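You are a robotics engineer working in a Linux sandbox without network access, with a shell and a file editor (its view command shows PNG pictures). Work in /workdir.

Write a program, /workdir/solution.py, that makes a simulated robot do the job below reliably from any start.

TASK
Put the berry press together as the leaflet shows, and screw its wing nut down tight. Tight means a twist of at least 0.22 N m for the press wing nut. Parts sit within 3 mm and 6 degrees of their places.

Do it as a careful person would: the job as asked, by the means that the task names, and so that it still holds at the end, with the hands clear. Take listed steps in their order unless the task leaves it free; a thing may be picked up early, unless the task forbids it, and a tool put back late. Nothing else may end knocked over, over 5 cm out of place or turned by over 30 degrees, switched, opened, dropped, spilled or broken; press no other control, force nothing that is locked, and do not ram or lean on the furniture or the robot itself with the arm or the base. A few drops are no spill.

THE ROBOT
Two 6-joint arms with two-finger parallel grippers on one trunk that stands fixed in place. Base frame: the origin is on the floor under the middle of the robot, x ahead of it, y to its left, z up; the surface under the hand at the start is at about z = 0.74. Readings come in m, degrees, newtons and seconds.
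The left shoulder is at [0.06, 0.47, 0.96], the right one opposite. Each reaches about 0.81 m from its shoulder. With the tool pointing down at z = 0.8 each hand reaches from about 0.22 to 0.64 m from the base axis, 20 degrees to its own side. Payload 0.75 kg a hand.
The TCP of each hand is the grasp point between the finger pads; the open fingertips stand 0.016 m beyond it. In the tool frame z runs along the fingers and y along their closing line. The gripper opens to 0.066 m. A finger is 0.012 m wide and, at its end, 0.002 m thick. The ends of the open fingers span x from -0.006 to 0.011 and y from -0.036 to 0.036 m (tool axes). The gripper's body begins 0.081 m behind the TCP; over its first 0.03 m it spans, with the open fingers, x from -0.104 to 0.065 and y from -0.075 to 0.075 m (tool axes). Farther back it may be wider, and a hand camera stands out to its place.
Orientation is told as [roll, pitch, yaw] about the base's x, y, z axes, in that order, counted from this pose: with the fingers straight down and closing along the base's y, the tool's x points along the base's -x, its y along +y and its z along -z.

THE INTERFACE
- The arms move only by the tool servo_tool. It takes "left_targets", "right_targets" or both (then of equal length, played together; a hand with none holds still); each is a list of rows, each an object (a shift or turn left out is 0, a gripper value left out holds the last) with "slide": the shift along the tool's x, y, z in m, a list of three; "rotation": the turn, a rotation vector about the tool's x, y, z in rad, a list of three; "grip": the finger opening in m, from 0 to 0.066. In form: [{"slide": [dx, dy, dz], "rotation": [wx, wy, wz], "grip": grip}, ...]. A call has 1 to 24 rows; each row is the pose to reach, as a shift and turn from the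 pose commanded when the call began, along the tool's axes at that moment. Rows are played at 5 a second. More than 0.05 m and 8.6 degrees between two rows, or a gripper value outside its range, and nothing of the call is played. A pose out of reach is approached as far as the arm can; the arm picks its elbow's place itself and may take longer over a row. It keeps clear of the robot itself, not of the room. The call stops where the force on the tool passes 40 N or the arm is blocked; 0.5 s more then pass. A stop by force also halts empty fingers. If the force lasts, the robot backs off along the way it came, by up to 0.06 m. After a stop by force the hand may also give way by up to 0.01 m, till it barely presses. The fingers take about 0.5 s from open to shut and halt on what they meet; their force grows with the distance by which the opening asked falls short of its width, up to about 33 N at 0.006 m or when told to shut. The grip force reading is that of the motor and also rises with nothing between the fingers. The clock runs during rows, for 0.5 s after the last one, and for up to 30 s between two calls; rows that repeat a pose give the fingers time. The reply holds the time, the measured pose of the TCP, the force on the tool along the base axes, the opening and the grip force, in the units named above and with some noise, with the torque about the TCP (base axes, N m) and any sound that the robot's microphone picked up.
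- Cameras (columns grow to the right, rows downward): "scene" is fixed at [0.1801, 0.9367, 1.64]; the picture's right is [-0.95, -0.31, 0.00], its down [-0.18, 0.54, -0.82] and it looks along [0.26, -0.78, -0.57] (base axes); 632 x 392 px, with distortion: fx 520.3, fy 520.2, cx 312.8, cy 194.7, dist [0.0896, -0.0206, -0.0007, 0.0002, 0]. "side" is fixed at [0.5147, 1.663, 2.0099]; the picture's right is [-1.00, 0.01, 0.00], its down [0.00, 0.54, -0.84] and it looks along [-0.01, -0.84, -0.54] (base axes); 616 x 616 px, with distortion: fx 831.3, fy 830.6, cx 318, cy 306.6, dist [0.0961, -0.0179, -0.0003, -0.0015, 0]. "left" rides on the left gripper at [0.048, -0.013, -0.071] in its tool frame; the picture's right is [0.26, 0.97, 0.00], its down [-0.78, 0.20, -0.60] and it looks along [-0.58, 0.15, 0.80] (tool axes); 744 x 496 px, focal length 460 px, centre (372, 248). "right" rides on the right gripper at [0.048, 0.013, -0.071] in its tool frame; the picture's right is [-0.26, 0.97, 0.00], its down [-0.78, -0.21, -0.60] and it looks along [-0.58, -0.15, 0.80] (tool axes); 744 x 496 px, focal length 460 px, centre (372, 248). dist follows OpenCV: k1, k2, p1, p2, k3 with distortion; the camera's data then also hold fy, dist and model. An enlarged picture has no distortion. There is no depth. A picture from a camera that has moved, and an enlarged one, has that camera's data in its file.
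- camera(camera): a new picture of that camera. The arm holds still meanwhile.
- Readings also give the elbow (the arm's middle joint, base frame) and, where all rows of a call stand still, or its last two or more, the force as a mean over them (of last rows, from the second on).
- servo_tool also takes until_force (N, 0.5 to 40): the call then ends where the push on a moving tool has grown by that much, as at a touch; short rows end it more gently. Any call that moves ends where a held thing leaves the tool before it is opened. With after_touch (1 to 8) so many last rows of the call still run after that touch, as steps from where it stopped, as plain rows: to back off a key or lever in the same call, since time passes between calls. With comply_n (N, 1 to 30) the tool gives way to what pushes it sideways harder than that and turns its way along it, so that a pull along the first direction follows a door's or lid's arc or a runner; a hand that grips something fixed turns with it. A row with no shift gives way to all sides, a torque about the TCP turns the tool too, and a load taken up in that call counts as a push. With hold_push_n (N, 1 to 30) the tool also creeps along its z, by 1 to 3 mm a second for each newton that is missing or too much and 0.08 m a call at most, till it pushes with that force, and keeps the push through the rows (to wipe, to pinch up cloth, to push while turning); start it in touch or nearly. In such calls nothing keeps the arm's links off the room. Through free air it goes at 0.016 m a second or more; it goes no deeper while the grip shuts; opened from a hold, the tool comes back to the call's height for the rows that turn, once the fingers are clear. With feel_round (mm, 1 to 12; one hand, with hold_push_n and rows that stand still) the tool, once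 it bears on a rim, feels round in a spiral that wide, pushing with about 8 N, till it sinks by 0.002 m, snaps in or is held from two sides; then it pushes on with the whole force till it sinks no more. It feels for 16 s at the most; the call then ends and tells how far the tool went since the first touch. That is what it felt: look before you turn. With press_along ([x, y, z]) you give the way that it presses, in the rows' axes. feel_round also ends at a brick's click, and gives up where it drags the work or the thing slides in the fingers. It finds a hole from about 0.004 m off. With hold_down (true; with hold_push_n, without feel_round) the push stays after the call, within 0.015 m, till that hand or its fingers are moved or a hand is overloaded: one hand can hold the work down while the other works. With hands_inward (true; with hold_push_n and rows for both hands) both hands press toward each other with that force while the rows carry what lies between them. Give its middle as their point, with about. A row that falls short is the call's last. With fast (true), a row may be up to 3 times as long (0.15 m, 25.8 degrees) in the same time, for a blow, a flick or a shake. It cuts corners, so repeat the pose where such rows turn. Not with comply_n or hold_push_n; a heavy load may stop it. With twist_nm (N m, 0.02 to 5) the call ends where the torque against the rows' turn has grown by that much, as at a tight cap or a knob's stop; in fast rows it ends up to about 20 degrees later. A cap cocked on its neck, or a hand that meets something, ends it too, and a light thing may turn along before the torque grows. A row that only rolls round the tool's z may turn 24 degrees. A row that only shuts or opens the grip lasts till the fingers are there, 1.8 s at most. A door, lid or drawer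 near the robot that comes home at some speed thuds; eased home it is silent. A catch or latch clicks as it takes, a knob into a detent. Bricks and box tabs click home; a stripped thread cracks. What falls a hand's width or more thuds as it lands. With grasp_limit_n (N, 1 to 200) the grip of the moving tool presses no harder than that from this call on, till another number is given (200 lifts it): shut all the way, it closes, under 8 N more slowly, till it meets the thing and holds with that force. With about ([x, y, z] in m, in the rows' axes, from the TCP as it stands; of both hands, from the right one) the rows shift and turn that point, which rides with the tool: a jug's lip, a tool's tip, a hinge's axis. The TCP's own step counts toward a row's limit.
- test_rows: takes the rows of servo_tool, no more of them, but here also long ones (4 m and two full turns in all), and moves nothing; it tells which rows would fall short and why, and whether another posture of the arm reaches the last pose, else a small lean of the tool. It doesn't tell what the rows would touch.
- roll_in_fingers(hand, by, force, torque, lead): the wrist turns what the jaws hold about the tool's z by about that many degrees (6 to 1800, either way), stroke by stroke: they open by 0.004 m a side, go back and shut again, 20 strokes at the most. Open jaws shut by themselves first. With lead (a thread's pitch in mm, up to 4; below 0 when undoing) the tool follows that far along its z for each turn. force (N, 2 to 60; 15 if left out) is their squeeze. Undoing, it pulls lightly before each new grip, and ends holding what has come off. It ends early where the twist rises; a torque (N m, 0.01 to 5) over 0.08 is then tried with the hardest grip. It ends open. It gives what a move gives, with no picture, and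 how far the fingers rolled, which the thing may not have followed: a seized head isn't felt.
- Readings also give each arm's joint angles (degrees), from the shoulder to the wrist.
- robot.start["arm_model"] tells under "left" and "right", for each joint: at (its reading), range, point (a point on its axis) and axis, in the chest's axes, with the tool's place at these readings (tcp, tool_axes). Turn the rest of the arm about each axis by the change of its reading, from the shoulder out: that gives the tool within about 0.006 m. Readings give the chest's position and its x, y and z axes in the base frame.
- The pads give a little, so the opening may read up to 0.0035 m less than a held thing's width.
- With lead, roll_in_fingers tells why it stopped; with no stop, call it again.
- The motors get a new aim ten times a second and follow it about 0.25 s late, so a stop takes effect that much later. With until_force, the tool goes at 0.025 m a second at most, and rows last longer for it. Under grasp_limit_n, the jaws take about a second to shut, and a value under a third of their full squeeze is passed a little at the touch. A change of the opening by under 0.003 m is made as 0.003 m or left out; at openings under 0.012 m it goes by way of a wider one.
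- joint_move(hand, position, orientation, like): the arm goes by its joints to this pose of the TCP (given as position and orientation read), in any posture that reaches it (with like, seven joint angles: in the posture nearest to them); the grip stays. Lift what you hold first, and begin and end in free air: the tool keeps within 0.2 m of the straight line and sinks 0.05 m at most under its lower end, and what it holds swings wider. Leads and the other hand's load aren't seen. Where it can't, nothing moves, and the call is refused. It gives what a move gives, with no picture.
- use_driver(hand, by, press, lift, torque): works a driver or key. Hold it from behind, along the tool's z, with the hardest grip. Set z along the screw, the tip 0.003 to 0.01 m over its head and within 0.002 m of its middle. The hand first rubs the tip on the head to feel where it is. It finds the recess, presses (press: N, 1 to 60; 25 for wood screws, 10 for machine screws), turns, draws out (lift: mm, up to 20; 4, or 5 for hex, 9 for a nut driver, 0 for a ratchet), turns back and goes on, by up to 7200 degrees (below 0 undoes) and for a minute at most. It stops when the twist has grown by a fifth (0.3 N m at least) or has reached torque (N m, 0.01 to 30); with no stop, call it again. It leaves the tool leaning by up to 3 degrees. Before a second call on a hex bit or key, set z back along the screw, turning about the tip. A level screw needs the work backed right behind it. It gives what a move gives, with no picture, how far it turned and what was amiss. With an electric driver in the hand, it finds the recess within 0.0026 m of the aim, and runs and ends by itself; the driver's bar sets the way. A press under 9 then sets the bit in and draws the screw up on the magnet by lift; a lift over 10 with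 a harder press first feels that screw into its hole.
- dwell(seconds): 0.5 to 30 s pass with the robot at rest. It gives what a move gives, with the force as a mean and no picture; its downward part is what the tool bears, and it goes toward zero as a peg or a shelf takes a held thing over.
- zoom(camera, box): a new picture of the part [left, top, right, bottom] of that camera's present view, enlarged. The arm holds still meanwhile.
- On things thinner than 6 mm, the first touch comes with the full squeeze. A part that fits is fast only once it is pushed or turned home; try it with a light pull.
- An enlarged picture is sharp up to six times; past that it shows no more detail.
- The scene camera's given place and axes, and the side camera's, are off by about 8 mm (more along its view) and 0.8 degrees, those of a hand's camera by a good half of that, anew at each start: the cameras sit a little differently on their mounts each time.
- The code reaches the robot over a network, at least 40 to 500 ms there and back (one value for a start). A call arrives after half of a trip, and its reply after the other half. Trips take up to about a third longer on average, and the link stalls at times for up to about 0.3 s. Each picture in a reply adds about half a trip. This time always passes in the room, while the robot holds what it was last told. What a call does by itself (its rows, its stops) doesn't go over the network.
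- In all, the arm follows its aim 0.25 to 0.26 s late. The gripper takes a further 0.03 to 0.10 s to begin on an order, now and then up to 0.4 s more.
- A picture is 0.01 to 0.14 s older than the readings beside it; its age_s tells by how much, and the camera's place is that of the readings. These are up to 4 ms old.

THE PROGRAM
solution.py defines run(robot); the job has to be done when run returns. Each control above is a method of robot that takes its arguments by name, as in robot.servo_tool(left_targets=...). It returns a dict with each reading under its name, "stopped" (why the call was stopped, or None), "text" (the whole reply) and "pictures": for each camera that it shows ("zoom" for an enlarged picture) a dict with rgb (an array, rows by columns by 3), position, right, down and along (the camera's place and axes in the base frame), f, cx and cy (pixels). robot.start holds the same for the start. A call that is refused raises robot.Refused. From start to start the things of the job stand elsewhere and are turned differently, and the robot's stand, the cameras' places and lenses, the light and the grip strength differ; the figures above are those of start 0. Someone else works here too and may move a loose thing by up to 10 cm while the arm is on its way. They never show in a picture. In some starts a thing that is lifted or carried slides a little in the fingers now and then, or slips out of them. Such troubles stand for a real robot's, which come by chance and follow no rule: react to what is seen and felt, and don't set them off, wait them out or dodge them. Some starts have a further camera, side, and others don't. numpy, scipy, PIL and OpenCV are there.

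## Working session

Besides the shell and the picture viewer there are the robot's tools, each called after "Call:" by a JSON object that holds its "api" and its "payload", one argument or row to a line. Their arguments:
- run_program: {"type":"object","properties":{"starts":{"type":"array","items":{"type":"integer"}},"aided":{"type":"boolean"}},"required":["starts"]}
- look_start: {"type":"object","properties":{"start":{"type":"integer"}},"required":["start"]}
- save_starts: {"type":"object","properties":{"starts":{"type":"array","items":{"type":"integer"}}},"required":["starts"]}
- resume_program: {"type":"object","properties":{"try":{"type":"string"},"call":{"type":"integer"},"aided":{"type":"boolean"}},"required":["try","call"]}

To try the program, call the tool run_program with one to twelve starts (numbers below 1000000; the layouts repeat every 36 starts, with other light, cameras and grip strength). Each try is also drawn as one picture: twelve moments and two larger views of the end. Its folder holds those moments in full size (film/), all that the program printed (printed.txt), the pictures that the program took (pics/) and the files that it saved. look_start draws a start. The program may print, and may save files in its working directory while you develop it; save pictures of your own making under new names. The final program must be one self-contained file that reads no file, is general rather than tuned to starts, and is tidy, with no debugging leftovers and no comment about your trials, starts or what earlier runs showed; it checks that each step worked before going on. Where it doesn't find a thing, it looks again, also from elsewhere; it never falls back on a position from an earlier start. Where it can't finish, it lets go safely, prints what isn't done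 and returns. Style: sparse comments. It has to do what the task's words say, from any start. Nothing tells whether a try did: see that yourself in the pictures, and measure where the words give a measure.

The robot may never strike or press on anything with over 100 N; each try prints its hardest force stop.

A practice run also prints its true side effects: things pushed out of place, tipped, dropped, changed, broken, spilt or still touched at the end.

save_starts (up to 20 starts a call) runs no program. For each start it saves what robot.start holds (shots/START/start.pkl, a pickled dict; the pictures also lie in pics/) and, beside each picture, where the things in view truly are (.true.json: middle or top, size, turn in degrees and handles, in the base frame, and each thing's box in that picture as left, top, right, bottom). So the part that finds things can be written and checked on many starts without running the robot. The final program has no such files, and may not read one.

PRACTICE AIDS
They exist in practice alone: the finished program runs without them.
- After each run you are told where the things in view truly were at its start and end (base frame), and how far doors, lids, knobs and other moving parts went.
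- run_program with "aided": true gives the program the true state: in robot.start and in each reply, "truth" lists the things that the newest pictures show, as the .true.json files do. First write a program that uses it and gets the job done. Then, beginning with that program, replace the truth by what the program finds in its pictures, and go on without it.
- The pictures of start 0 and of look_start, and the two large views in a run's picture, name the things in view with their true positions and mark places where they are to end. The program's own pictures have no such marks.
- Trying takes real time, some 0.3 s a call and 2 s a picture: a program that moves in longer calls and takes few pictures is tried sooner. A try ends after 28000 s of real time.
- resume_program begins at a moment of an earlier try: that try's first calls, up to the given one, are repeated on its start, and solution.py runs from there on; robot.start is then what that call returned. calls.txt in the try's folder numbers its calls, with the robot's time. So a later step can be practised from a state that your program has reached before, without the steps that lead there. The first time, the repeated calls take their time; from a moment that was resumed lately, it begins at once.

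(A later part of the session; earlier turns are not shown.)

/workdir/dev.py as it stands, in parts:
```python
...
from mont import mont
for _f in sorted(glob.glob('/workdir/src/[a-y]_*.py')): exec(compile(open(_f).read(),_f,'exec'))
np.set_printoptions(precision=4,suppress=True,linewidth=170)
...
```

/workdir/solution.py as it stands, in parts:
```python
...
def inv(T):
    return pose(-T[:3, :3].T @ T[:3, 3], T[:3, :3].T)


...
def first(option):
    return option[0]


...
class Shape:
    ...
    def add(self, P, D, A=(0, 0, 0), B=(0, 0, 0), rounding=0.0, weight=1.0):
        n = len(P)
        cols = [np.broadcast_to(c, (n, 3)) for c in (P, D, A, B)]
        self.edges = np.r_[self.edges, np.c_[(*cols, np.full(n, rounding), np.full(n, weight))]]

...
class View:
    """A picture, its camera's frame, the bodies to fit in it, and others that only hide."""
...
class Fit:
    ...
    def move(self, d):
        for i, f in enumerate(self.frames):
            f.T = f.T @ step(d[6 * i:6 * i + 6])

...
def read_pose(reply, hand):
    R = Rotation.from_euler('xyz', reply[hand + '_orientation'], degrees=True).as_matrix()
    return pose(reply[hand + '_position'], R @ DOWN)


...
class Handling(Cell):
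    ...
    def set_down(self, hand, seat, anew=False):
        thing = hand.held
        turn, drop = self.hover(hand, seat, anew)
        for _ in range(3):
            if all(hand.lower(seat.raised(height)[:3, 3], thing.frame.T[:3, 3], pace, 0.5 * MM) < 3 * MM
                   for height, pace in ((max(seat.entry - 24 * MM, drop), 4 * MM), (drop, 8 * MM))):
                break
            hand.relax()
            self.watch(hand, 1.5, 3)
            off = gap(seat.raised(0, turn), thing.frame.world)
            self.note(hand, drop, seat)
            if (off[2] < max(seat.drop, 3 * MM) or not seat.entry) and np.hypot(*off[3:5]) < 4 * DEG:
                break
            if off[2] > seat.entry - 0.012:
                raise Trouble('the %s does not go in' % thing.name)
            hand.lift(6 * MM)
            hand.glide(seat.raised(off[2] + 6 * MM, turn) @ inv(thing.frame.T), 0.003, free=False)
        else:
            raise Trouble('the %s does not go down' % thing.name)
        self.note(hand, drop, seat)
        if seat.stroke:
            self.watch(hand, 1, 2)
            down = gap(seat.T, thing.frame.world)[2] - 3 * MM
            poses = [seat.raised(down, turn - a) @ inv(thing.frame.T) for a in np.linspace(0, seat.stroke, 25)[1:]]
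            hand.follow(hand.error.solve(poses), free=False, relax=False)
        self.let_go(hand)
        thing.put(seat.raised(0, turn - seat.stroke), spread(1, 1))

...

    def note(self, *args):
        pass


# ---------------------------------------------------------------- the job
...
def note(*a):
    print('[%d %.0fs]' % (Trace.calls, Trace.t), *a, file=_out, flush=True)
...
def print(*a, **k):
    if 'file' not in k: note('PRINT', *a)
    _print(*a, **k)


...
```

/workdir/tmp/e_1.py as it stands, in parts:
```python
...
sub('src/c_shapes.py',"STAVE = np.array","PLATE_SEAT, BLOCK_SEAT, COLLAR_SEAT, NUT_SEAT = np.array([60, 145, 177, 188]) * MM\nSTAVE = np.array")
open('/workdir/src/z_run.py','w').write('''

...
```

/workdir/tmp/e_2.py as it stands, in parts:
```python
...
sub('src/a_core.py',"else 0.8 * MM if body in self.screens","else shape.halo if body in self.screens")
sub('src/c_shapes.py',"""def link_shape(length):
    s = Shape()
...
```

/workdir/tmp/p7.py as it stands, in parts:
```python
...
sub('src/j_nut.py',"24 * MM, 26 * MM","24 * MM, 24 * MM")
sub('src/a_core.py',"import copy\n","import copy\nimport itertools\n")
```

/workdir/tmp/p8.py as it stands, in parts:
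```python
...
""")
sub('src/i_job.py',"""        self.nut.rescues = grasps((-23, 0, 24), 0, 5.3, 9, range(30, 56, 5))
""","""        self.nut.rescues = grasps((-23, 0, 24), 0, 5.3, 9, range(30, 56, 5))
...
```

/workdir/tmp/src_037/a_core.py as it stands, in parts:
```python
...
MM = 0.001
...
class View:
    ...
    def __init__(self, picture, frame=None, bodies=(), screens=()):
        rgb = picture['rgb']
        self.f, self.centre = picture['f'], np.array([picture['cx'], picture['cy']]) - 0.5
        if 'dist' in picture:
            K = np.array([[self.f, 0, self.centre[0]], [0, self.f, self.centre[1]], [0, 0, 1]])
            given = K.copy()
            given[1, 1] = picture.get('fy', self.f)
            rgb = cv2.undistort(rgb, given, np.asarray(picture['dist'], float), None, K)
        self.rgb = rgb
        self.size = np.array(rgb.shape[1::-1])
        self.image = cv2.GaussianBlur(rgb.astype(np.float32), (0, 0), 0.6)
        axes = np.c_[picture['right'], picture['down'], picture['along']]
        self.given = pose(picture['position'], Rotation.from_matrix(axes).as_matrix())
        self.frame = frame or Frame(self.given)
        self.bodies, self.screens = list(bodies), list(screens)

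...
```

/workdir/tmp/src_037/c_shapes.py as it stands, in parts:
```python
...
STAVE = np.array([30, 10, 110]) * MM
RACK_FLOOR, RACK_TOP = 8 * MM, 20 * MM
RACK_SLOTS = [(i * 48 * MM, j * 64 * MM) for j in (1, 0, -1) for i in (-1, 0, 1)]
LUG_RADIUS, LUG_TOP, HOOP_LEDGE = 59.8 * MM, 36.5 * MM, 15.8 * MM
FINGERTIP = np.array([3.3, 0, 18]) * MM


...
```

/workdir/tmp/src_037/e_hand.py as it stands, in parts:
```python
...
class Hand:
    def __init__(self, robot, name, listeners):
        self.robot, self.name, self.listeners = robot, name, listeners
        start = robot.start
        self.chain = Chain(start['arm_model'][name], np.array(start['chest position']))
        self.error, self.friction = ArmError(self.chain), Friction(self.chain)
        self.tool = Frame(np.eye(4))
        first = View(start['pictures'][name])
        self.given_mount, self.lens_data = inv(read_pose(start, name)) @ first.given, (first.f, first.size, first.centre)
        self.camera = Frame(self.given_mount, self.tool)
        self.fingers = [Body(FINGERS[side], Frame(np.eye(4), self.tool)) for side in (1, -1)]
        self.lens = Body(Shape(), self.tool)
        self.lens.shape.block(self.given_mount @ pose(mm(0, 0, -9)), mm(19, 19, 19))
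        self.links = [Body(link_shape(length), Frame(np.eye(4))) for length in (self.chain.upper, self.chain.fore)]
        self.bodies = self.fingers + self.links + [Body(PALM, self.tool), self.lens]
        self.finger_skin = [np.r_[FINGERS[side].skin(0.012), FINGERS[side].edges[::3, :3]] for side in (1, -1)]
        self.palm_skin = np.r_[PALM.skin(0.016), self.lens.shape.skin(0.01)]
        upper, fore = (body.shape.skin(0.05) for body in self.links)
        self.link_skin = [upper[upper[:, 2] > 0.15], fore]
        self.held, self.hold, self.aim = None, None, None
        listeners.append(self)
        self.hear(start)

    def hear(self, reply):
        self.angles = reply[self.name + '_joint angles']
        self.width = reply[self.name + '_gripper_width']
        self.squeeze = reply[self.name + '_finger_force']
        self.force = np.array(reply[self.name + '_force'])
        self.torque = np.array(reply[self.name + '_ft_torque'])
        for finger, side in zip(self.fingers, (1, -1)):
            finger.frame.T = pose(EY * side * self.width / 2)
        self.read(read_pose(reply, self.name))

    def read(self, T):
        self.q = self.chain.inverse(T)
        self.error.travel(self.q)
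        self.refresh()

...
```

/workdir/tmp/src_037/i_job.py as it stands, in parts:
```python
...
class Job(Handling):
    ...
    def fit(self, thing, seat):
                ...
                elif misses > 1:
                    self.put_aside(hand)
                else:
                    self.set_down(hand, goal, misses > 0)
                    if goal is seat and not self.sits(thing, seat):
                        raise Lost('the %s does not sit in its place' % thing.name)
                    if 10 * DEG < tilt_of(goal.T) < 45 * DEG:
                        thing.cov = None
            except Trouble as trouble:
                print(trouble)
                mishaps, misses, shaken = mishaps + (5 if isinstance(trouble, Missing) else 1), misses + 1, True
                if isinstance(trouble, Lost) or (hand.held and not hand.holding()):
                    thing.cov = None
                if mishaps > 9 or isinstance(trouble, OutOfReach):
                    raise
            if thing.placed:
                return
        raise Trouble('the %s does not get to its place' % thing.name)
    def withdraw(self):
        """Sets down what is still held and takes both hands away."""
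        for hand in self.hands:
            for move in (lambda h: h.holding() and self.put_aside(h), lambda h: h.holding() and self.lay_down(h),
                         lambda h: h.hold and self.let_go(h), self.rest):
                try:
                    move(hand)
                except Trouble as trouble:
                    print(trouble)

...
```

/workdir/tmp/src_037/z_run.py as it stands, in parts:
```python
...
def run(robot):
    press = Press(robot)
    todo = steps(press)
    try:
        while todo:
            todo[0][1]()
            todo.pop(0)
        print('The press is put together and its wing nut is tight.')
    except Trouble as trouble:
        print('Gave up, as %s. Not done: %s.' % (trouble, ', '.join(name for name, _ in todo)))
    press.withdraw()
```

```bash
cd /workdir; cat > build.py <<'EOF'
import sys,glob,re
# python3 build.py [extra files...]  -> solution.py ; without arguments: the tidy final (dev hooks stripped)
parts=sorted(glob.glob('/workdir/src/[a-y]_*.py'))+(sys.argv[1:] or ['/workdir/src/z_run.py'])
text=''.join(open(p).read() for p in parts)
if not sys.argv[1:]:
    text=text.replace("\n    def note(self, *args):\n        pass\n","")
    text=''.join(l for l in text.splitlines(True) if 'self.note(' not in l and '# dev' not in l)
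open('/workdir/solution.py','w').write(text)
EOF
python3 - <<'EOF'
import re
p='/workdir/src/e_hand.py'
s=open(p).read()
s=s.replace("self.force = np.array(reply[self.name + '_force'])\n","self.force = np.array(reply[self.name + '_force'])  # dev\n").replace("self.torque = np.array(reply[self.name + '_ft_torque'])\n","self.torque = np.array(reply[self.name + '_ft_torque'])  # dev\n")
s=s.replace("""        first = View(start['pictures'][name])
        self.given_mount, self.lens_data = inv(read_pose(start, name)) @ first.given, (first.f, first.size, first.centre)
""","""        view = View(start['pictures'][name])
        self.given_mount, self.lens_data = inv(read_pose(start, name)) @ view.given, (view.f, view.size, view.centre)
""")
open(p,'w').write(s)
EOF
python3 build.py; grep -n "note\|truth\|open(" solution.py; python3 - <<'EOF'
import ast,re,collections
src=open('/workdir/solution.py').read()
t=ast.parse(src)
names=collections.Counter(re.findall(r'[A-Za-z_][A-Za-z_0-9]*',src))
defs=set()
for n in ast.walk(t):
    if isinstance(n,(ast.FunctionDef,ast.ClassDef)): defs.add(n.name)
    if isinstance(n,ast.Name) and isinstance(n.ctx,ast.Store): defs.add(n.id)
    if isinstance(n,ast.Attribute) and isinstance(n.ctx,ast.Store): defs.add(n.attr)
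    if isinstance(n,ast.arg): defs.add(n.arg)
print([d for d in defs if names[d]<2])
# attributes stored and never loaded
st=set(n.attr for n in ast.walk(t) if isinstance(n,ast.Attribute) and isinstance(n.ctx,ast.Store))
ld=set(n.attr for n in ast.walk(t) if isinstance(n,ast.Attribute) and isinstance(n.ctx,ast.Load))
print(st-ld)
# unused args / locals
for f in ast.walk(t):
    if isinstance(f,ast.FunctionDef):
        loads=set(n.id for n in ast.walk(f) if isinstance(n,ast.Name) and isinstance(n.ctx,ast.Load))
        stores=set(n.id for n in ast.walk(f) if isinstance(n,ast.Name) and isinstance(n.ctx,ast.Store))|set(a.arg for a in f.args.args)
        u=stores-loads-{'_','self'}
        if u: print(f.name,u)
print(max(len(l) for l in src.splitlines()), len(src.splitlines()))
EOF
```

```text
['RACK_TOP', 'LUG_TOP', 'FINGERTIP']
{'rgb'}
128 2389
```

```bash
cd /workdir; grep -n "PRINT\|lower to\|SITS\|plan \|grip " runs/037_start136/trace.txt | tail -40 | cut -c1-220 | head -60; grep -n -B14 -A8 "does not go in" runs/037_start136/trace.txt | cut -c1-260
```

```text
299:[969 2002s] grip right 0 -> 5.3 29.7 q [ 29.  53.  42.  37.  69. -73.]
301:[974 2014s] grip right 17 -> 17.0 0.1 q [ 55.  62.  25. -39.  82.  74.]
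304:[985 2041s] grip left 0 -> 5.3 30.0 q [-57.  57.  40.  40.  50. -53.]
306:[989 2049s] grip left 17 -> 17.0 0.0 q [-36.  65.  24. -43.  64.  65.]
309:[996 2064s] grip right 0 -> 5.3 29.8 q [ 27.  51.  49.  50.  65. -85.]
311:[1001 2076s] grip right 17 -> 17.0 0.1 q [ 58.  65.  24. -50.  84.  81.]
314:[1012 2103s] grip left 0 -> 5.3 30.1 q [-56.  53.  51.  48.  38. -59.]
316:[1016 2112s] grip left 17 -> 17.0 0.0 q [-34.  68.  21. -50.  67.  72.]
319:[1024 2128s] grip right 0 -> 5.3 29.8 q [ 29.  50.  50.  44.  62. -77.]
321:[1029 2140s] grip right 17 -> 17.0 0.0 q [ 57.  65.  22. -45.  85.  78.]
324:[1040 2168s] grip left 0 -> 5.3 30.2 q [-57.  53.  50.  49.  40. -61.]
326:[1044 2176s] grip left 17 -> 17.0 0.1 q [-34.  68.  22. -50.  65.  72.]
329:[1053 2194s] grip right 0 -> 5.3 29.9 q [ 29.  50.  50.  44.  62. -77.]
331:[1058 2205s] grip right 17 -> 17.0 0.1 q [ 57.  65.  22. -45.  85.  78.]
334:[1069 2234s] grip left 0 -> 5.3 29.6 q [-57.  53.  50.  49.  39. -60.]
336:[1073 2242s] grip left 17 -> 17.0 0.0 q [-34.  68.  22. -50.  66.  72.]
339:[1080 2258s] grip right 0 -> 5.3 29.4 q [ 28.  50.  50.  44.  62. -78.]
341:[1085 2269s] grip right 17 -> 17.0 0.0 q [ 57.  64.  24. -44.  84.  79.]
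344:[1096 2296s] grip left 0 -> 5.3 30.5 q [-57.  53.  50.  49.  39. -60.]
346:[1100 2305s] grip left 17 -> 17.0 0.1 q [-34.  68.  23. -50.  66.  73.]
349:[1107 2320s] grip right 0 -> 5.3 30.2 q [ 29.  50.  50.  44.  62. -77.]
351:[1112 2332s] grip right 17 -> 17.0 0.2 q [ 57.  64.  24. -44.  84.  79.]
354:[1123 2359s] grip left 0 -> 5.3 30.0 q [-57.  53.  50.  50.  40. -61.]
356:[1127 2368s] grip left 17 -> 17.0 0.1 q [-34.  67.  23. -50.  65.  73.]
359:[1134 2383s] grip right 0 -> 5.3 30.1 q [ 29.  50.  50.  44.  62. -78.]
361:[1139 2394s] grip right 17 -> 17.0 0.1 q [ 57.  64.  23. -44.  84.  78.]
364:[1150 2421s] grip left 0 -> 5.3 30.0 q [-57.  54.  50.  50.  40. -62.]
366:[1154 2430s] grip left 17 -> 17.0 0.1 q [-35.  66.  26. -50.  63.  73.]
369:[1161 2445s] grip right 0 -> 5.3 30.0 q [ 28.  50.  50.  44.  63. -78.]
371:[1171 2463s] grip right 17 -> 17.0 0.1 q [ 57.  63.  26. -44.  82.  78.]
374:[1184 2493s] grip left 0 -> 5.3 29.9 q [-57.  54.  49.  50.  41. -62.]
376:[1191 2505s] grip left 17 -> 17.0 0.1 q [-35.  65.  27. -50.  62.  73.]
379:[1198 2520s] grip right 0 -> 5.3 29.2 q [ 30.  52.  44.  37.  67. -73.]
381:[1208 2538s] grip right 17 -> 17.0 0.1 q [ 56.  64.  23. -39.  84.  75.]
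384:[1219 2566s] grip left 0 -> 5.3 29.5 q [-57.  56.  43.  41.  47. -53.]
386:[1226 2578s] grip left 17 -> 17.0 0.0 q [-36.  67.  21. -43.  66.  66.]
389:[1235 2596s] grip right 0 -> 5.3 29.8 q [ 27.  51.  51.  51.  63. -85.]
391:[1240 2604s] grip right 24 -> 23.9 0.2 q [ 39.  36.  78.  17.  18. -24.]
394:[1247 2614s] PRINT DONE xyz [  0.    0.  188.1] yaw 81.2 tilt 0.2 TRUE [  0.   0. 206.] yaw -99.0 tilt 0; believed [  0.1   0.  205.5]
395:[1252 2638s] PRINT real 2401 s, robot 2638 s, calls 1252
245-[799 1648s] see#132 check_place ri/g nut:0.92(159) > right(-0.1 0.1 0.1 | 0.0 -0.0 -0.0) wing nut(-1.4 1.1 0.0 | 0.0 -0.0 0.6)  0.2s
246-[801 1652s] see#133 check_place ri/g nut:0.86(238) > right(0.0 -0.1 0.1 | 0.1 -0.1 -0.0) wing nut(0.5 0.3 0.0 | 0.1 -0.1 0.2)  0.1s
247-[802 1654s] grip right 0 -> 0.0 23.7 q [ 9. 60. 58. -1. 28. -1.]
248-[809 1677s] see#134 search sc/base:1.00(9) sc/g nut:0.95(86) > scene(-0.0 0.0 0.0 | -0.0 0.0 -0.0) wing nut(0.0 0.0 0.0 | 0.0 -0.0 0.0)  0.1s
249-[809 1677s] nudged right
250-[809 1677s] plan wing nut right tilt 45 direct 0.3s
251-[813 1692s] see#135 check_place ri/g nut:0.88(126) > right(-0.5 0.0 -0.3 | 0.0 -0.1 -0.0) wing nut(-1.9 -0.7 -0.1 | -0.0 0.0 -0.3)  0.1s
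252-[815 1696s] see#136 check_place ri/g nut:0.87(170) > right(-0.0 -0.1 -0.1 | -0.0 -0.0 0.0) wing nut(0.3 0.4 -0.0 | -0.0 0.0 -0.1)  0.1s
253-[817 1698s] see#137 check_place ri/g nut:0.88(185) > right(-0.1 -0.0 -0.0 | -0.0 -0.0 0.1) wing nut(-0.2 0.1 -0.0 | -0.1 0.0 0.2)  0.1s
254-[820 1704s] grip right 0 -> 24.8 29.8 q [ -1.  73.  46.  51.  33. -77.]
255-[827 1720s] see#138 watch le/base:1.00(23) le/g nut:0.97(66) ri/base:0.83(29) ri/rack:0.88(86) ri/g nut:0.79(187) sc/base:0.89(249) sc/g nut:0.94(81) > left(0.5 0.1 0.1 | -0.1 0.1 -0.0) right(-0.4 0.6 0.1 | -0.3 0.3 0.0) scene(0.1 -0.1 0.1 | 0.0 -0.0 0.0) 
256-[831 1724s] see#139 watch le/base:0.96(20) le/g nut:0.96(66) ri/base:0.90(29) ri/rack:0.91(69) ri/g nut:0.78(187) sc/base:0.86(271) sc/g nut:0.95(79) > left(0.3 -0.2 0.1 | -0.1 0.0 -0.0) right(0.3 0.2 0.1 | -0.1 0.2 -0.0) scene(0.0 -0.0 0.1 | -0.0 -0.0 -0.
257-[846 1743s] see#140 watch le/base:1.00(3) le/g nut:0.91(73) ri/base:0.89(9) ri/rack:0.95(31) ri/g nut:0.73(185) sc/base:0.90(330) sc/g nut:0.95(82) > left(0.2 -0.3 0.2 | -0.1 0.1 -0.0) right(-0.3 -0.3 0.0 | -0.0 0.1 -0.1) scene(0.0 -0.0 0.1 | -0.0 -0.0 0.0
258-[846 1743s]    lower to 0: (0.3 0.3 3.2 | -3.5 5.6 79.7) F [-9.6 -6.3 -2.7] w 24.8 load 0.3
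259:[846 1743s] PRINT the wing nut does not go in
260-[857 1763s] see#141 watch le/base:1.00(24) le/g nut:0.92(81) ri/base:0.70(27) ri/rack:0.79(26) ri/g nut:0.74(186) sc/base:0.85(229) sc/g nut:0.90(86) > left(0.3 -0.2 -0.2 | -0.2 -0.0 -0.0) right(-0.3 -0.2 0.2 | 0.0 0.1 -0.0) scene(-0.0 -0.0 0.0 | -0.0 -0.0
261-[861 1768s] see#142 watch le/base:1.00(24) le/g nut:0.92(81) ri/base:0.79(29) ri/rack:0.81(13) ri/g nut:0.74(185) sc/base:0.85(243) sc/g nut:0.89(86) > left(0.6 -0.3 0.0 | -0.0 -0.0 -0.0) right(0.2 -0.4 0.1 | 0.0 0.0 0.0) scene(-0.0 -0.1 0.0 | -0.0 0.0 -0.
262-[866 1779s]    lower to 0: (-0.2 -0.0 0.4 | 0.4 -0.3 100.1) F [14.1  5.9  5.7] w 24.8 load 0.3
263-[869 1779s] see#143 watch le/base:1.00(4) le/g nut:0.94(81) ri/base:0.50(6) ri/g nut:0.76(183) sc/base:0.89(328) sc/g nut:0.89(85) > left(0.6 0.0 -0.2 | -0.0 0.0 -0.0) right(0.1 -0.3 0.1 | 0.0 0.1 0.0) scene(-0.0 -0.0 0.0 | -0.0 -0.0 -0.0) wing nut(-0.1 0.
264-[873 1791s] grip right 38 -> 37.8 0.0 q [ 52.  44.  65. -55.  40.  74.]
265-[877 1794s] see#144 sight_nut le/base:1.00(4) le/g nut:0.91(91) ri/base:0.75(4) ri/g nut:0.88(178) sc/base:0.88(328) sc/g nut:0.93(96) > left(-0.2 0.1 0.2 | 0.0 -0.0 -0.0) right(0.0 -0.2 0.9 | -0.1 -0.0 0.0) scene(0.0 -0.0 0.0 | -0.0 -0.0 0.0) wing nut(-0.
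266-[877 1794s] SITS True wing nut xyz [ -0.    0.1 198. ] yaw 10.2 tilt 0.2 TRUE [  0.   0. 215.] yaw -170.0 tilt 0; believed [ -0.    0.1 215.4]
267-[877 1794s] SNAP 15 call 877
```

```bash
cd /workdir; python3 - <<'EOF'
import sys; sys.path.insert(0,'tmp')
def sub(p,a,b):
    s=open(p).read(); assert s.count(a)==1,(p,a,s.count(a)); open(p,'w').write(s.replace(a,b))
sub('src/c_shapes.py',"RACK_FLOOR, RACK_TOP = 8 * MM, 20 * MM\n","RACK_FLOOR = 8 * MM\n")
sub('src/c_shapes.py',"LUG_RADIUS, LUG_TOP, HOOP_LEDGE = 59.8 * MM, 36.5 * MM, 15.8 * MM\nFINGERTIP = np.array([3.3, 0, 18]) * MM\n","LUG_RADIUS, HOOP_LEDGE = 59.8 * MM, 15.8 * MM\n")
sub('src/a_core.py',"        self.rgb = rgb\n","        self.rgb = rgb  # dev\n")
sub('src/z_run.py',"    except Trouble as trouble:\n","    except Exception as trouble:\n")
sub('src/z_run.py',"print('Gave up, as %s. Not done: %s.'","print('Gave up: %s. Not done: %s.'")
sub('src/i_job.py',"""                    move(hand)
                except Trouble as trouble:""","""                    move(hand)
                except Exception as trouble:""")
EOF
grep -n "FINGERTIP\|LUG_TOP\|RACK_TOP" exp/*.py tmp/*.py off.py dev.py | cut -c1-100 | head; python3 build.py; python3 -c "
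import importlib.util,sys
spec=importlib.util.spec_from_file_location('s','/workdir/solution.py'); m=importlib.util.module_from_spec(spec); spec.loader.exec_module(m); print('ok')"; grep -n "#" solution.py; cp solution.py tmp/final_038.py
```

```text
ok
15:# ---------------------------------------------------------------- rigid poses
103:# ---------------------------------------------------------------- shapes
110:        self.edges = np.zeros((0, 14))  # point, tangent, two face normals, rounding, weight
254:# ---------------------------------------------------------------- pictures
325:# ---------------------------------------------------------------- fitting shapes to pictures
551:# ---------------------------------------------------------------- the things (sizes in mm)
701:# ---------------------------------------------------------------- arm geometry
746:        self.limits[0, 2] = 14 * DEG  # short of the stretched elbow
747:        self.limits[0, 4] = 10 * DEG  # short of the straight wrist
919:# ---------------------------------------------------------------- a hand
1125:# ---------------------------------------------------------------- free space and paths
1230:# ---------------------------------------------------------------- the work cell and what is seen in it
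1627:# ---------------------------------------------------------------- picking up and setting down
1907:# ---------------------------------------------------------------- the job
2168:# ---------------------------------------------------------------- the wing nut
2172:THREAD = 10 * MM  # from where the nut meets the thread down to its seat
2347:# ---------------------------------------------------------------- the leaflet's steps
```

Call:
{"api": "run_program", "payload": {
  "starts": [216,217,218,219,220,221,222,223,224,225,226,227]
}}

```text
start 216: the program ran to its end; ended at 2292 s after 1206 calls; force stops 0; side effects: none; picture: runs/038_start216/film.png
truly, at the start (base frame, m): press stave middle [0.502, 0.284, 0.803], turned -90.0 degrees; press stave middle [0.502, 0.22, 0.803], turned -90.0 degrees; press stave middle [0.502, 0.156, 0.803], turned -90.0 degrees; press stave middle [0.55, 0.284, 0.803], turned -90.0 degrees; press stave middle [0.55, 0.22, 0.803], turned -90.0 degrees; press stave middle [0.55, 0.156, 0.803], turned -90.0 degrees; press stave middle [0.598, 0.284, 0.803], turned -90.0 degrees; press stave middle [0.598, 0.22, 0.803], turned -90.0 degrees; press stave middle [0.598, 0.156, 0.803], turned -90.0 degrees; drain grid middle [0.641, -0.251, 0.75], turned -78.0 degrees; basket hoop middle [0.449, -0.254, 0.758], turned -88.0 degrees; pressing plate middle [0.497, -0.409, 0.783], turned -74.0 degrees; pressing block middle [0.632, -0.366, 0.756], turned -81.0 degrees; thrust collar middle [0.597, -0.468, 0.745], turned -83.0 degrees; press wing nut middle [0.724, -0.395, 0.758], turned -124.0 degrees
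truly, at the end (base frame, m): press stave middle [0.582, -0.031, 0.835], turned -69.0 degrees; press stave middle [0.558, -0.098, 0.835], turned -150.0 degrees; press stave middle [0.474, -0.05, 0.835], turned -91.0 degrees; press stave middle [0.557, -0.002, 0.835], turned -30.0 degrees; press stave middle [0.52, 0.005, 0.835], turned 10.0 degrees; press stave middle [0.52, -0.105, 0.835], turned 170.0 degrees; press stave middle [0.583, -0.069, 0.835], turned -110.0 degrees; press stave middle [0.487, -0.086, 0.835], turned -50.0 degrees; press stave middle [0.487, -0.015, 0.835], turned -130.0 degrees; drain grid middle [0.53, -0.05, 0.79], turned -61.0 degrees; basket hoop middle [0.53, -0.051, 0.893], turned -90.0 degrees; pressing plate middle [0.53, -0.05, 0.842], turned 46.0 degrees; pressing block middle [0.531, -0.05, 0.901], turned -72.0 degrees; thrust collar middle [0.531, -0.05, 0.922], turned -51.0 degrees; press wing nut middle [0.53, -0.05, 0.946], turned -117.0 degrees
the right arm was stopped: stopped in row 1 (right hand): the held thing left the tool; the commanded pose is now the measured one
The press is put together and its wing nut is tight.

start 217: the program ran to its end; ended at 2638 s after 1202 calls; force stops 0; side effects: none; picture: runs/038_start217/film.png
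truly, at the start (base frame, m): press stave middle [0.502, 0.284, 0.803], turned -90.0 degrees; press stave middle [0.502, 0.22, 0.803], turned -90.0 degrees; press stave middle [0.502, 0.156, 0.803], turned -90.0 degrees; press stave middle [0.55, 0.284, 0.803], turned -90.0 degrees; press stave middle [0.55, 0.22, 0.803], turned -90.0 degrees; press stave middle [0.55, 0.156, 0.803], turned -90.0 degrees; press stave middle [0.598, 0.284, 0.803], turned -90.0 degrees; press stave middle [0.598, 0.22, 0.803], turned -90.0 degrees; press stave middle [0.598, 0.156, 0.803], turned -90.0 degrees; drain grid middle [0.658, -0.255, 0.75], turned -110.0 degrees; basket hoop middle [0.467, -0.276, 0.758], turned -84.0 degrees; pressing plate middle [0.447, -0.441, 0.783], turned -94.0 degrees; pressing block middle [0.622, -0.365, 0.756], turned -88.0 degrees; thrust collar middle [0.552, -0.413, 0.745], turned -57.0 degrees; press wing nut middle [0.694, -0.4, 0.758], turned -106.0 degrees
truly, at the end (base frame, m): press stave middle [0.582, -0.031, 0.835], turned -71.0 degrees; press stave middle [0.558, -0.099, 0.835], turned -150.0 degrees; press stave middle [0.474, -0.05, 0.835], turned -91.0 degrees; press stave middle [0.558, -0.001, 0.835], turned -30.0 degrees; press stave middle [0.52, 0.006, 0.835], turned 10.0 degrees; press stave middle [0.52, -0.105, 0.835], turned 170.0 degrees; press stave middle [0.582, -0.069, 0.835], turned -110.0 degrees; press stave middle [0.487, -0.086, 0.835], turned -50.0 degrees; press stave middle [0.487, -0.014, 0.835], turned -130.0 degrees; drain grid middle [0.529, -0.05, 0.79], turned -37.0 degrees; basket hoop middle [0.53, -0.051, 0.893], turned -90.0 degrees; pressing plate middle [0.53, -0.049, 0.842], turned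 -16.0 degrees; pressing block middle [0.53, -0.05, 0.901], turned 2.0 degrees; thrust collar middle [0.529, -0.05, 0.922], turned 53.0 degrees; press wing nut middle [0.53, -0.05, 0.946], turned -109.0 degrees
The press is put together and its wing nut is tight.

start 218: the program ran to its end; ended at 2364 s after 1221 calls; force stops 0; side effects: none; picture: runs/038_start218/film.png
truly, at the start (base frame, m): press stave middle [0.502, 0.284, 0.803], turned -90.0 degrees; press stave middle [0.502, 0.22, 0.803], turned -90.0 degrees; press stave middle [0.502, 0.156, 0.803], turned -90.0 degrees; press stave middle [0.55, 0.284, 0.803], turned -90.0 degrees; press stave middle [0.55, 0.22, 0.803], turned -90.0 degrees; press stave middle [0.55, 0.156, 0.803], turned -90.0 degrees; press stave middle [0.598, 0.284, 0.803], turned -90.0 degrees; press stave middle [0.598, 0.22, 0.803], turned -90.0 degrees; press stave middle [0.598, 0.156, 0.803], turned -90.0 degrees; drain grid middle [0.696, -0.226, 0.75], turned -97.0 degrees; basket hoop middle [0.489, -0.27, 0.758], turned -94.0 degrees; pressing plate middle [0.513, -0.436, 0.783], turned -75.0 degrees; pressing block middle [0.624, -0.372, 0.756], turned -95.0 degrees; thrust collar middle [0.611, -0.466, 0.745], turned -109.0 degrees; press wing nut middle [0.685, -0.333, 0.758], turned -90.0 degrees
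truly, at the end (base frame, m): press stave middle [0.583, -0.031, 0.835], turned -70.0 degrees; press stave middle [0.559, -0.099, 0.835], turned -150.0 degrees; press stave middle [0.474, -0.05, 0.835], turned -90.0 degrees; press stave middle [0.558, -0.001, 0.835], turned -31.0 degrees; press stave middle [0.52, 0.005, 0.835], turned 10.0 degrees; press stave middle [0.521, -0.105, 0.835], turned 170.0 degrees; press stave middle [0.582, -0.069, 0.835], turned -110.0 degrees; press stave middle [0.487, -0.086, 0.835], turned -50.0 degrees; press stave middle [0.487, -0.014, 0.835], turned -130.0 degrees; drain grid middle [0.531, -0.05, 0.79], turned -90.0 degrees; basket hoop middle [0.531, -0.05, 0.893], turned -90.0 degrees; pressing plate middle [0.53, -0.05, 0.842], turned -134.0 degrees; pressing block middle [0.53, -0.049, 0.901], turned -6.0 degrees; thrust collar middle [0.529, -0.051, 0.922], turned -56.0 degrees; press wing nut middle [0.53, -0.05, 0.946], turned -120.0 degrees
the right arm was stopped: stopped in row 8 (right hand): the held thing left the tool; the commanded pose is now the measured one
The press is put together and its wing nut is tight.

start 219: the program ran to its end; ended at 2435 s after 1338 calls; force stops 0; side effects: none; picture: runs/038_start219/film.png
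truly, at the start (base frame, m): press stave middle [0.502, 0.284, 0.803], turned -90.0 degrees; press stave middle [0.502, 0.22, 0.803], turned -90.0 degrees; press stave middle [0.502, 0.156, 0.803], turned -90.0 degrees; press stave middle [0.55, 0.284, 0.803], turned -90.0 degrees; press stave middle [0.55, 0.22, 0.803], turned -90.0 degrees; press stave middle [0.55, 0.156, 0.803], turned -90.0 degrees; press stave middle [0.598, 0.284, 0.803], turned -90.0 degrees; press stave middle [0.598, 0.22, 0.803], turned -90.0 degrees; press stave middle [0.598, 0.156, 0.803], turned -90.0 degrees; drain grid middle [0.667, -0.22, 0.75], turned -86.0 degrees; basket hoop middle [0.466, -0.263, 0.758], turned -84.0 degrees; pressing plate middle [0.475, -0.445, 0.783], turned -60.0 degrees; pressing block middle [0.637, -0.312, 0.756], turned -79.0 degrees; thrust collar middle [0.683, -0.459, 0.745], turned -119.0 degrees; press wing nut middle [0.709, -0.368, 0.758], turned -95.0 degrees
truly, at the end (base frame, m): press stave middle [0.583, -0.031, 0.835], turned -69.0 degrees; press stave middle [0.559, -0.099, 0.835], turned -150.0 degrees; press stave middle [0.474, -0.05, 0.835], turned -90.0 degrees; press stave middle [0.558, -0.002, 0.835], turned -30.0 degrees; press stave middle [0.52, 0.005, 0.835], turned 10.0 degrees; press stave middle [0.521, -0.105, 0.835], turned 171.0 degrees; press stave middle [0.582, -0.069, 0.835], turned -109.0 degrees; press stave middle [0.487, -0.086, 0.835], turned -50.0 degrees; press stave middle [0.487, -0.014, 0.835], turned -129.0 degrees; drain grid middle [0.531, -0.051, 0.79], turned -9.0 degrees; basket hoop middle [0.531, -0.049, 0.893], turned 90.0 degrees; pressing plate middle [0.53, -0.05, 0.842], turned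 -117.0 degrees; pressing block middle [0.531, -0.051, 0.901], turned -58.0 degrees; thrust collar middle [0.531, -0.051, 0.922], turned -108.0 degrees; press wing nut middle [0.53, -0.05, 0.946], turned -113.0 degrees
the basket hoop is not where it was
the right arm was stopped: stopped in row 6 (right hand): the held thing left the tool; the commanded pose is now the measured one
The press is put together and its wing nut is tight.

start 220: the program ran to its end; ended at 2461 s after 1329 calls; force stops 0; side effects: none; picture: runs/038_start220/film.png
truly, at the start (base frame, m): press stave middle [0.502, 0.284, 0.803], turned -90.0 degrees; press stave middle [0.502, 0.22, 0.803], turned -90.0 degrees; press stave middle [0.502, 0.156, 0.803], turned -90.0 degrees; press stave middle [0.55, 0.284, 0.803], turned -90.0 degrees; press stave middle [0.55, 0.22, 0.803], turned -90.0 degrees; press stave middle [0.55, 0.156, 0.803], turned -90.0 degrees; press stave middle [0.598, 0.284, 0.803], turned -90.0 degrees; press stave middle [0.598, 0.22, 0.803], turned -90.0 degrees; press stave middle [0.598, 0.156, 0.803], turned -90.0 degrees; drain grid middle [0.662, -0.248, 0.75], turned -123.0 degrees; basket hoop middle [0.483, -0.259, 0.758], turned -96.0 degrees; pressing plate middle [0.431, -0.417, 0.783], turned -118.0 degrees; pressing block middle [0.607, -0.363, 0.756], turned -107.0 degrees; thrust collar middle [0.664, -0.447, 0.745], turned -108.0 degrees; press wing nut middle [0.743, -0.398, 0.758], turned -102.0 degrees
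truly, at the end (base frame, m): press stave middle [0.582, -0.031, 0.835], turned -70.0 degrees; press stave middle [0.558, -0.098, 0.835], turned -149.0 degrees; press stave middle [0.474, -0.05, 0.835], turned -90.0 degrees; press stave middle [0.558, -0.001, 0.835], turned -30.0 degrees; press stave middle [0.521, 0.005, 0.835], turned 9.0 degrees; press stave middle [0.52, -0.104, 0.835], turned 170.0 degrees; press stave middle [0.583, -0.069, 0.835], turned -110.0 degrees; press stave middle [0.487, -0.086, 0.835], turned -50.0 degrees; press stave middle [0.487, -0.013, 0.835], turned -130.0 degrees; drain grid middle [0.53, -0.05, 0.79], turned -101.0 degrees; basket hoop middle [0.53, -0.048, 0.893], turned -89.0 degrees; pressing plate middle [0.53, -0.049, 0.842], turned 155.0 degrees; pressing block middle [0.53, -0.049, 0.901], turned -89.0 degrees; thrust collar middle [0.53, -0.05, 0.922], turned -55.0 degrees; press wing nut middle [0.53, -0.05, 0.946], turned -112.0 degrees
the thrust collar is not where it was
no way to set the thrust collar down
no way to set the thrust collar down
the wing nut is not where it was
The press is put together and its wing nut is tight.

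start 221: the program ran to its end; ended at 2784 s after 1340 calls; force stops 0; side effects: none; picture: runs/038_start221/film.png
truly, at the start (base frame, m): press stave middle [0.502, 0.284, 0.803], turned -90.0 degrees; press stave middle [0.502, 0.22, 0.803], turned -90.0 degrees; press stave middle [0.502, 0.156, 0.803], turned -90.0 degrees; press stave middle [0.55, 0.284, 0.803], turned -90.0 degrees; press stave middle [0.55, 0.22, 0.803], turned -90.0 degrees; press stave middle [0.55, 0.156, 0.803], turned -90.0 degrees; press stave middle [0.598, 0.284, 0.803], turned -90.0 degrees; press stave middle [0.598, 0.22, 0.803], turned -90.0 degrees; press stave middle [0.598, 0.156, 0.803], turned -90.0 degrees; drain grid middle [0.636, -0.236, 0.75], turned -111.0 degrees; basket hoop middle [0.458, -0.258, 0.758], turned -99.0 degrees; pressing plate middle [0.46, -0.43, 0.783], turned -79.0 degrees; pressing block middle [0.581, -0.345, 0.756], turned -97.0 degrees; thrust collar middle [0.669, -0.478, 0.745], turned -71.0 degrees; press wing nut middle [0.7, -0.388, 0.758], turned -75.0 degrees
truly, at the end (base frame, m): press stave middle [0.583, -0.031, 0.835], turned -70.0 degrees; press stave middle [0.558, -0.098, 0.835], turned -150.0 degrees; press stave middle [0.474, -0.05, 0.835], turned -91.0 degrees; press stave middle [0.558, -0.002, 0.835], turned -30.0 degrees; press stave middle [0.52, 0.005, 0.835], turned 10.0 degrees; press stave middle [0.521, -0.105, 0.835], turned 170.0 degrees; press stave middle [0.582, -0.069, 0.835], turned -110.0 degrees; press stave middle [0.487, -0.086, 0.835], turned -50.0 degrees; press stave middle [0.487, -0.014, 0.835], turned -130.0 degrees; drain grid middle [0.53, -0.05, 0.79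], turned -171.0 degrees; basket hoop middle [0.531, -0.05, 0.893], turned -90.0 degrees; pressing plate middle [0.529, -0.05, 0.842], turned 20.0 degrees; pressing block middle [0.53, -0.05, 0.901], turned -8.0 degrees; thrust collar middle [0.531, -0.049, 0.922], turned 55.0 degrees; press wing nut middle [0.53, -0.05, 0.946], turned 61.0 degrees
the right arm was stopped: stopped in row 7 (right hand): the held thing left the tool; the commanded pose is now the measured one
the right arm was stopped: stopped in row 11 (right hand): the held thing left the tool; the commanded pose is now the measured one
The press is put together and its wing nut is tight.

start 222: the program ran to its end; ended at 2480 s after 1242 calls; force stops 0; side effects: none; picture: runs/038_start222/film.png
truly, at the start (base frame, m): press stave middle [0.502, 0.284, 0.803], turned -90.0 degrees; press stave middle [0.502, 0.22, 0.803], turned -90.0 degrees; press stave middle [0.502, 0.156, 0.803], turned -90.0 degrees; press stave middle [0.55, 0.284, 0.803], turned -90.0 degrees; press stave middle [0.55, 0.22, 0.803], turned -90.0 degrees; press stave middle [0.55, 0.156, 0.803], turned -90.0 degrees; press stave middle [0.598, 0.284, 0.803], turned -90.0 degrees; press stave middle [0.598, 0.22, 0.803], turned -90.0 degrees; press stave middle [0.598, 0.156, 0.803], turned -90.0 degrees; drain grid middle [0.721, -0.261, 0.75], turned -78.0 degrees; basket hoop middle [0.499, -0.252, 0.758], turned -93.0 degrees; pressing plate middle [0.491, -0.428, 0.783], turned -59.0 degrees; pressing block middle [0.642, -0.355, 0.756], turned -93.0 degrees; thrust collar middle [0.636, -0.442, 0.745], turned -62.0 degrees; press wing nut middle [0.756, -0.396, 0.758], turned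 -84.0 degrees
truly, at the end (base frame, m): press stave middle [0.583, -0.031, 0.835], turned -69.0 degrees; press stave middle [0.558, -0.099, 0.835], turned -150.0 degrees; press stave middle [0.475, -0.05, 0.835], turned -90.0 degrees; press stave middle [0.558, -0.001, 0.835], turned -30.0 degrees; press stave middle [0.521, 0.005, 0.835], turned 10.0 degrees; press stave middle [0.52, -0.105, 0.835], turned 170.0 degrees; press stave middle [0.582, -0.069, 0.835], turned -110.0 degrees; press stave middle [0.487, -0.086, 0.835], turned -50.0 degrees; press stave middle [0.488, -0.014, 0.835], turned -130.0 degrees; drain grid middle [0.531, -0.049, 0.79], turned -70.0 degrees; basket hoop middle [0.531, -0.05, 0.893], turned -90.0 degrees; pressing plate middle [0.529, -0.051, 0.842], turned -135.0 degrees; pressing block middle [0.531, -0.05, 0.901], turned -14.0 degrees; thrust collar middle [0.531, -0.05, 0.922], turned -36.0 degrees; press wing nut middle [0.53, -0.05, 0.946], turned 59.0 degrees
cannot find the wing nut
The press is put together and its wing nut is tight.

start 223: the program ran to its end; ended at 2656 s after 1271 calls; force stops 0; side effects: none; picture: runs/038_start223/film.png
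truly, at the start (base frame, m): press stave middle [0.502, 0.284, 0.803], turned -90.0 degrees; press stave middle [0.502, 0.22, 0.803], turned -90.0 degrees; press stave middle [0.502, 0.156, 0.803], turned -90.0 degrees; press stave middle [0.55, 0.284, 0.803], turned -90.0 degrees; press stave middle [0.55, 0.22, 0.803], turned -90.0 degrees; press stave middle [0.55, 0.156, 0.803], turned -90.0 degrees; press stave middle [0.598, 0.284, 0.803], turned -90.0 degrees; press stave middle [0.598, 0.22, 0.803], turned -90.0 degrees; press stave middle [0.598, 0.156, 0.803], turned -90.0 degrees; drain grid middle [0.558, -0.234, 0.75], turned -82.0 degrees; basket hoop middle [0.407, -0.236, 0.758], turned -106.0 degrees; pressing plate middle [0.507, -0.429, 0.783], turned -122.0 degrees; pressing block middle [0.681, -0.364, 0.756], turned -67.0 degrees; thrust collar middle [0.651, -0.449, 0.745], turned -127.0 degrees; press wing nut middle [0.697, -0.264, 0.758], turned -105.0 degrees
truly, at the end (base frame, m): press stave middle [0.582, -0.031, 0.835], turned -69.0 degrees; press stave middle [0.558, -0.098, 0.835], turned -150.0 degrees; press stave middle [0.474, -0.05, 0.835], turned -90.0 degrees; press stave middle [0.558, -0.001, 0.835], turned -30.0 degrees; press stave middle [0.52, 0.005, 0.835], turned 10.0 degrees; press stave middle [0.52, -0.105, 0.835], turned 170.0 degrees; press stave middle [0.583, -0.069, 0.835], turned -110.0 degrees; press stave middle [0.487, -0.087, 0.835], turned -50.0 degrees; press stave middle [0.487, -0.015, 0.835], turned -130.0 degrees; drain grid middle [0.53, -0.05, 0.79], turned -133.0 degrees; basket hoop middle [0.529, -0.05, 0.893], turned -90.0 degrees; pressing plate middle [0.529, -0.049, 0.842], turned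 -179.0 degrees; pressing block middle [0.53, -0.05, 0.901], turned -36.0 degrees; thrust collar middle [0.53, -0.049, 0.922], turned -153.0 degrees; press wing nut middle [0.53, -0.05, 0.946], turned -98.0 degrees
the stave does not go in
the wing nut does not go in
The press is put together and its wing nut is tight.

start 224: the program ran to its end; ended at 2099 s after 1215 calls; force stops 0; side effects: none; picture: runs/038_start224/film.png
truly, at the start (base frame, m): press stave middle [0.502, 0.284, 0.803], turned -90.0 degrees; press stave middle [0.502, 0.22, 0.803], turned -90.0 degrees; press stave middle [0.502, 0.156, 0.803], turned -90.0 degrees; press stave middle [0.55, 0.284, 0.803], turned -90.0 degrees; press stave middle [0.55, 0.22, 0.803], turned -90.0 degrees; press stave middle [0.55, 0.156, 0.803], turned -90.0 degrees; press stave middle [0.598, 0.284, 0.803], turned -90.0 degrees; press stave middle [0.598, 0.22, 0.803], turned -90.0 degrees; press stave middle [0.598, 0.156, 0.803], turned -90.0 degrees; drain grid middle [0.673, -0.263, 0.75], turned -101.0 degrees; basket hoop middle [0.424, -0.277, 0.758], turned -94.0 degrees; pressing plate middle [0.47, -0.446, 0.783], turned -101.0 degrees; pressing block middle [0.641, -0.373, 0.756], turned -105.0 degrees; thrust collar middle [0.572, -0.432, 0.745], turned -105.0 degrees; press wing nut middle [0.72, -0.38, 0.758], turned -101.0 degrees
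truly, at the end (base frame, m): press stave middle [0.583, -0.031, 0.835], turned -70.0 degrees; press stave middle [0.557, -0.098, 0.835], turned -150.0 degrees; press stave middle [0.474, -0.05, 0.835], turned -90.0 degrees; press stave middle [0.557, -0.002, 0.835], turned -30.0 degrees; press stave middle [0.521, 0.005, 0.835], turned 10.0 degrees; press stave middle [0.521, -0.105, 0.835], turned 170.0 degrees; press stave middle [0.583, -0.069, 0.835], turned -110.0 degrees; press stave middle [0.487, -0.087, 0.835], turned -50.0 degrees; press stave middle [0.487, -0.014, 0.835], turned -130.0 degrees; drain grid middle [0.53, -0.05, 0.79], turned -89.0 degrees; basket hoop middle [0.529, -0.049, 0.893], turned 91.0 degrees; pressing plate middle [0.529, -0.049, 0.842], turned -27.0 degrees; pressing block middle [0.531, -0.051, 0.901], turned -5.0 degrees; thrust collar middle [0.531, -0.05, 0.922], turned 15.0 degrees; press wing nut middle [0.53, -0.05, 0.946], turned -115.0 degrees
The press is put together and its wing nut is tight.

start 225: the program ran to its end; ended at 2434 s after 1225 calls; force stops 0; side effects: none; picture: runs/038_start225/film.png
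truly, at the start (base frame, m): press stave middle [0.502, 0.284, 0.803], turned -90.0 degrees; press stave middle [0.502, 0.22, 0.803], turned -90.0 degrees; press stave middle [0.502, 0.156, 0.803], turned -90.0 degrees; press stave middle [0.55, 0.284, 0.803], turned -90.0 degrees; press stave middle [0.55, 0.22, 0.803], turned -90.0 degrees; press stave middle [0.55, 0.156, 0.803], turned -90.0 degrees; press stave middle [0.598, 0.284, 0.803], turned -90.0 degrees; press stave middle [0.598, 0.22, 0.803], turned -90.0 degrees; press stave middle [0.598, 0.156, 0.803], turned -90.0 degrees; drain grid middle [0.68, -0.231, 0.75], turned -120.0 degrees; basket hoop middle [0.444, -0.279, 0.758], turned -86.0 degrees; pressing plate middle [0.518, -0.431, 0.783], turned -88.0 degrees; pressing block middle [0.637, -0.349, 0.756], turned -108.0 degrees; thrust collar middle [0.656, -0.457, 0.745], turned -75.0 degrees; press wing nut middle [0.707, -0.371, 0.758], turned -86.0 degrees
truly, at the end (base frame, m): press stave middle [0.583, -0.031, 0.835], turned -70.0 degrees; press stave middle [0.557, -0.098, 0.835], turned -150.0 degrees; press stave middle [0.474, -0.05, 0.835], turned -90.0 degrees; press stave middle [0.558, -0.001, 0.835], turned -31.0 degrees; press stave middle [0.52, 0.006, 0.835], turned 10.0 degrees; press stave middle [0.52, -0.105, 0.835], turned 170.0 degrees; press stave middle [0.583, -0.069, 0.835], turned -109.0 degrees; press stave middle [0.487, -0.086, 0.835], turned -50.0 degrees; press stave middle [0.487, -0.014, 0.835], turned -130.0 degrees; drain grid middle [0.53, -0.05, 0.79], turned -109.0 degrees; basket hoop middle [0.53, -0.049, 0.893], turned 90.0 degrees; pressing plate middle [0.529, -0.051, 0.842], turned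 -147.0 degrees; pressing block middle [0.529, -0.05, 0.901], turned -88.0 degrees; thrust collar middle [0.531, -0.05, 0.922], turned -55.0 degrees; press wing nut middle [0.53, -0.05, 0.946], turned -120.0 degrees
the thrust collar does not go in
The press is put together and its wing nut is tight.

start 226: the program ran to its end; ended at 2251 s after 1221 calls; force stops 0; side effects: none; picture: runs/038_start226/film.png
truly, at the start (base frame, m): press stave middle [0.502, 0.284, 0.803], turned -90.0 degrees; press stave middle [0.502, 0.22, 0.803], turned -90.0 degrees; press stave middle [0.502, 0.156, 0.803], turned -90.0 degrees; press stave middle [0.55, 0.284, 0.803], turned -90.0 degrees; press stave middle [0.55, 0.22, 0.803], turned -90.0 degrees; press stave middle [0.55, 0.156, 0.803], turned -90.0 degrees; press stave middle [0.598, 0.284, 0.803], turned -90.0 degrees; press stave middle [0.598, 0.22, 0.803], turned -90.0 degrees; press stave middle [0.598, 0.156, 0.803], turned -90.0 degrees; drain grid middle [0.649, -0.241, 0.75], turned -57.0 degrees; basket hoop middle [0.496, -0.267, 0.758], turned -94.0 degrees; pressing plate middle [0.416, -0.433, 0.783], turned -82.0 degrees; pressing block middle [0.62, -0.352, 0.756], turned -65.0 degrees; thrust collar middle [0.676, -0.454, 0.745], turned -79.0 degrees; press wing nut middle [0.701, -0.383, 0.758], turned -87.0 degrees
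truly, at the end (base frame, m): press stave middle [0.582, -0.031, 0.835], turned -70.0 degrees; press stave middle [0.558, -0.099, 0.835], turned -150.0 degrees; press stave middle [0.474, -0.05, 0.835], turned -90.0 degrees; press stave middle [0.558, -0.002, 0.835], turned -30.0 degrees; press stave middle [0.52, 0.005, 0.835], turned 9.0 degrees; press stave middle [0.52, -0.105, 0.835], turned 170.0 degrees; press stave middle [0.582, -0.069, 0.835], turned -110.0 degrees; press stave middle [0.487, -0.086, 0.835], turned -50.0 degrees; press stave middle [0.487, -0.014, 0.835], turned -130.0 degrees; drain grid middle [0.53, -0.05, 0.79], turned -96.0 degrees; basket hoop middle [0.531, -0.049, 0.893], turned -89.0 degrees; pressing plate middle [0.529, -0.051, 0.842], turned 9.0 degrees; pressing block middle [0.529, -0.05, 0.901], turned -44.0 degrees; thrust collar middle [0.53, -0.05, 0.922], turned -98.0 degrees; press wing nut middle [0.53, -0.05, 0.946], turned -121.0 degrees
The press is put together and its wing nut is tight.

start 227: the program ran to its end; ended at 2355 s after 1278 calls; force stops 0; side effects: none; picture: runs/038_start227/film.png
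truly, at the start (base frame, m): press stave middle [0.502, 0.284, 0.803], turned -90.0 degrees; press stave middle [0.502, 0.22, 0.803], turned -90.0 degrees; press stave middle [0.502, 0.156, 0.803], turned -90.0 degrees; press stave middle [0.55, 0.284, 0.803], turned -90.0 degrees; press stave middle [0.55, 0.22, 0.803], turned -90.0 degrees; press stave middle [0.55, 0.156, 0.803], turned -90.0 degrees; press stave middle [0.598, 0.284, 0.803], turned -90.0 degrees; press stave middle [0.598, 0.22, 0.803], turned -90.0 degrees; press stave middle [0.598, 0.156, 0.803], turned -90.0 degrees; drain grid middle [0.65, -0.252, 0.75], turned -66.0 degrees; basket hoop middle [0.479, -0.263, 0.758], turned -78.0 degrees; pressing plate middle [0.481, -0.419, 0.783], turned -98.0 degrees; pressing block middle [0.62, -0.388, 0.756], turned -90.0 degrees; thrust collar middle [0.603, -0.476, 0.745], turned -85.0 degrees; press wing nut middle [0.717, -0.402, 0.758], turned -85.0 degrees
truly, at the end (base frame, m): press stave middle [0.583, -0.031, 0.835], turned -69.0 degrees; press stave middle [0.558, -0.099, 0.835], turned -150.0 degrees; press stave middle [0.474, -0.05, 0.835], turned -91.0 degrees; press stave middle [0.558, -0.002, 0.835], turned -30.0 degrees; press stave middle [0.52, 0.005, 0.835], turned 10.0 degrees; press stave middle [0.52, -0.105, 0.835], turned 170.0 degrees; press stave middle [0.582, -0.069, 0.835], turned -110.0 degrees; press stave middle [0.487, -0.086, 0.835], turned -50.0 degrees; press stave middle [0.487, -0.014, 0.835], turned -130.0 degrees; drain grid middle [0.53, -0.049, 0.79], turned -101.0 degrees; basket hoop middle [0.53, -0.051, 0.893], turned -90.0 degrees; pressing plate middle [0.529, -0.05, 0.842], turned -169.0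 degrees; pressing block middle [0.53, -0.049, 0.901], turned -80.0 degrees; thrust collar middle [0.531, -0.049, 0.922], turned -35.0 degrees; press wing nut middle [0.53, -0.05, 0.946], turned -119.0 degrees
The press is put together and its wing nut is tight.
```

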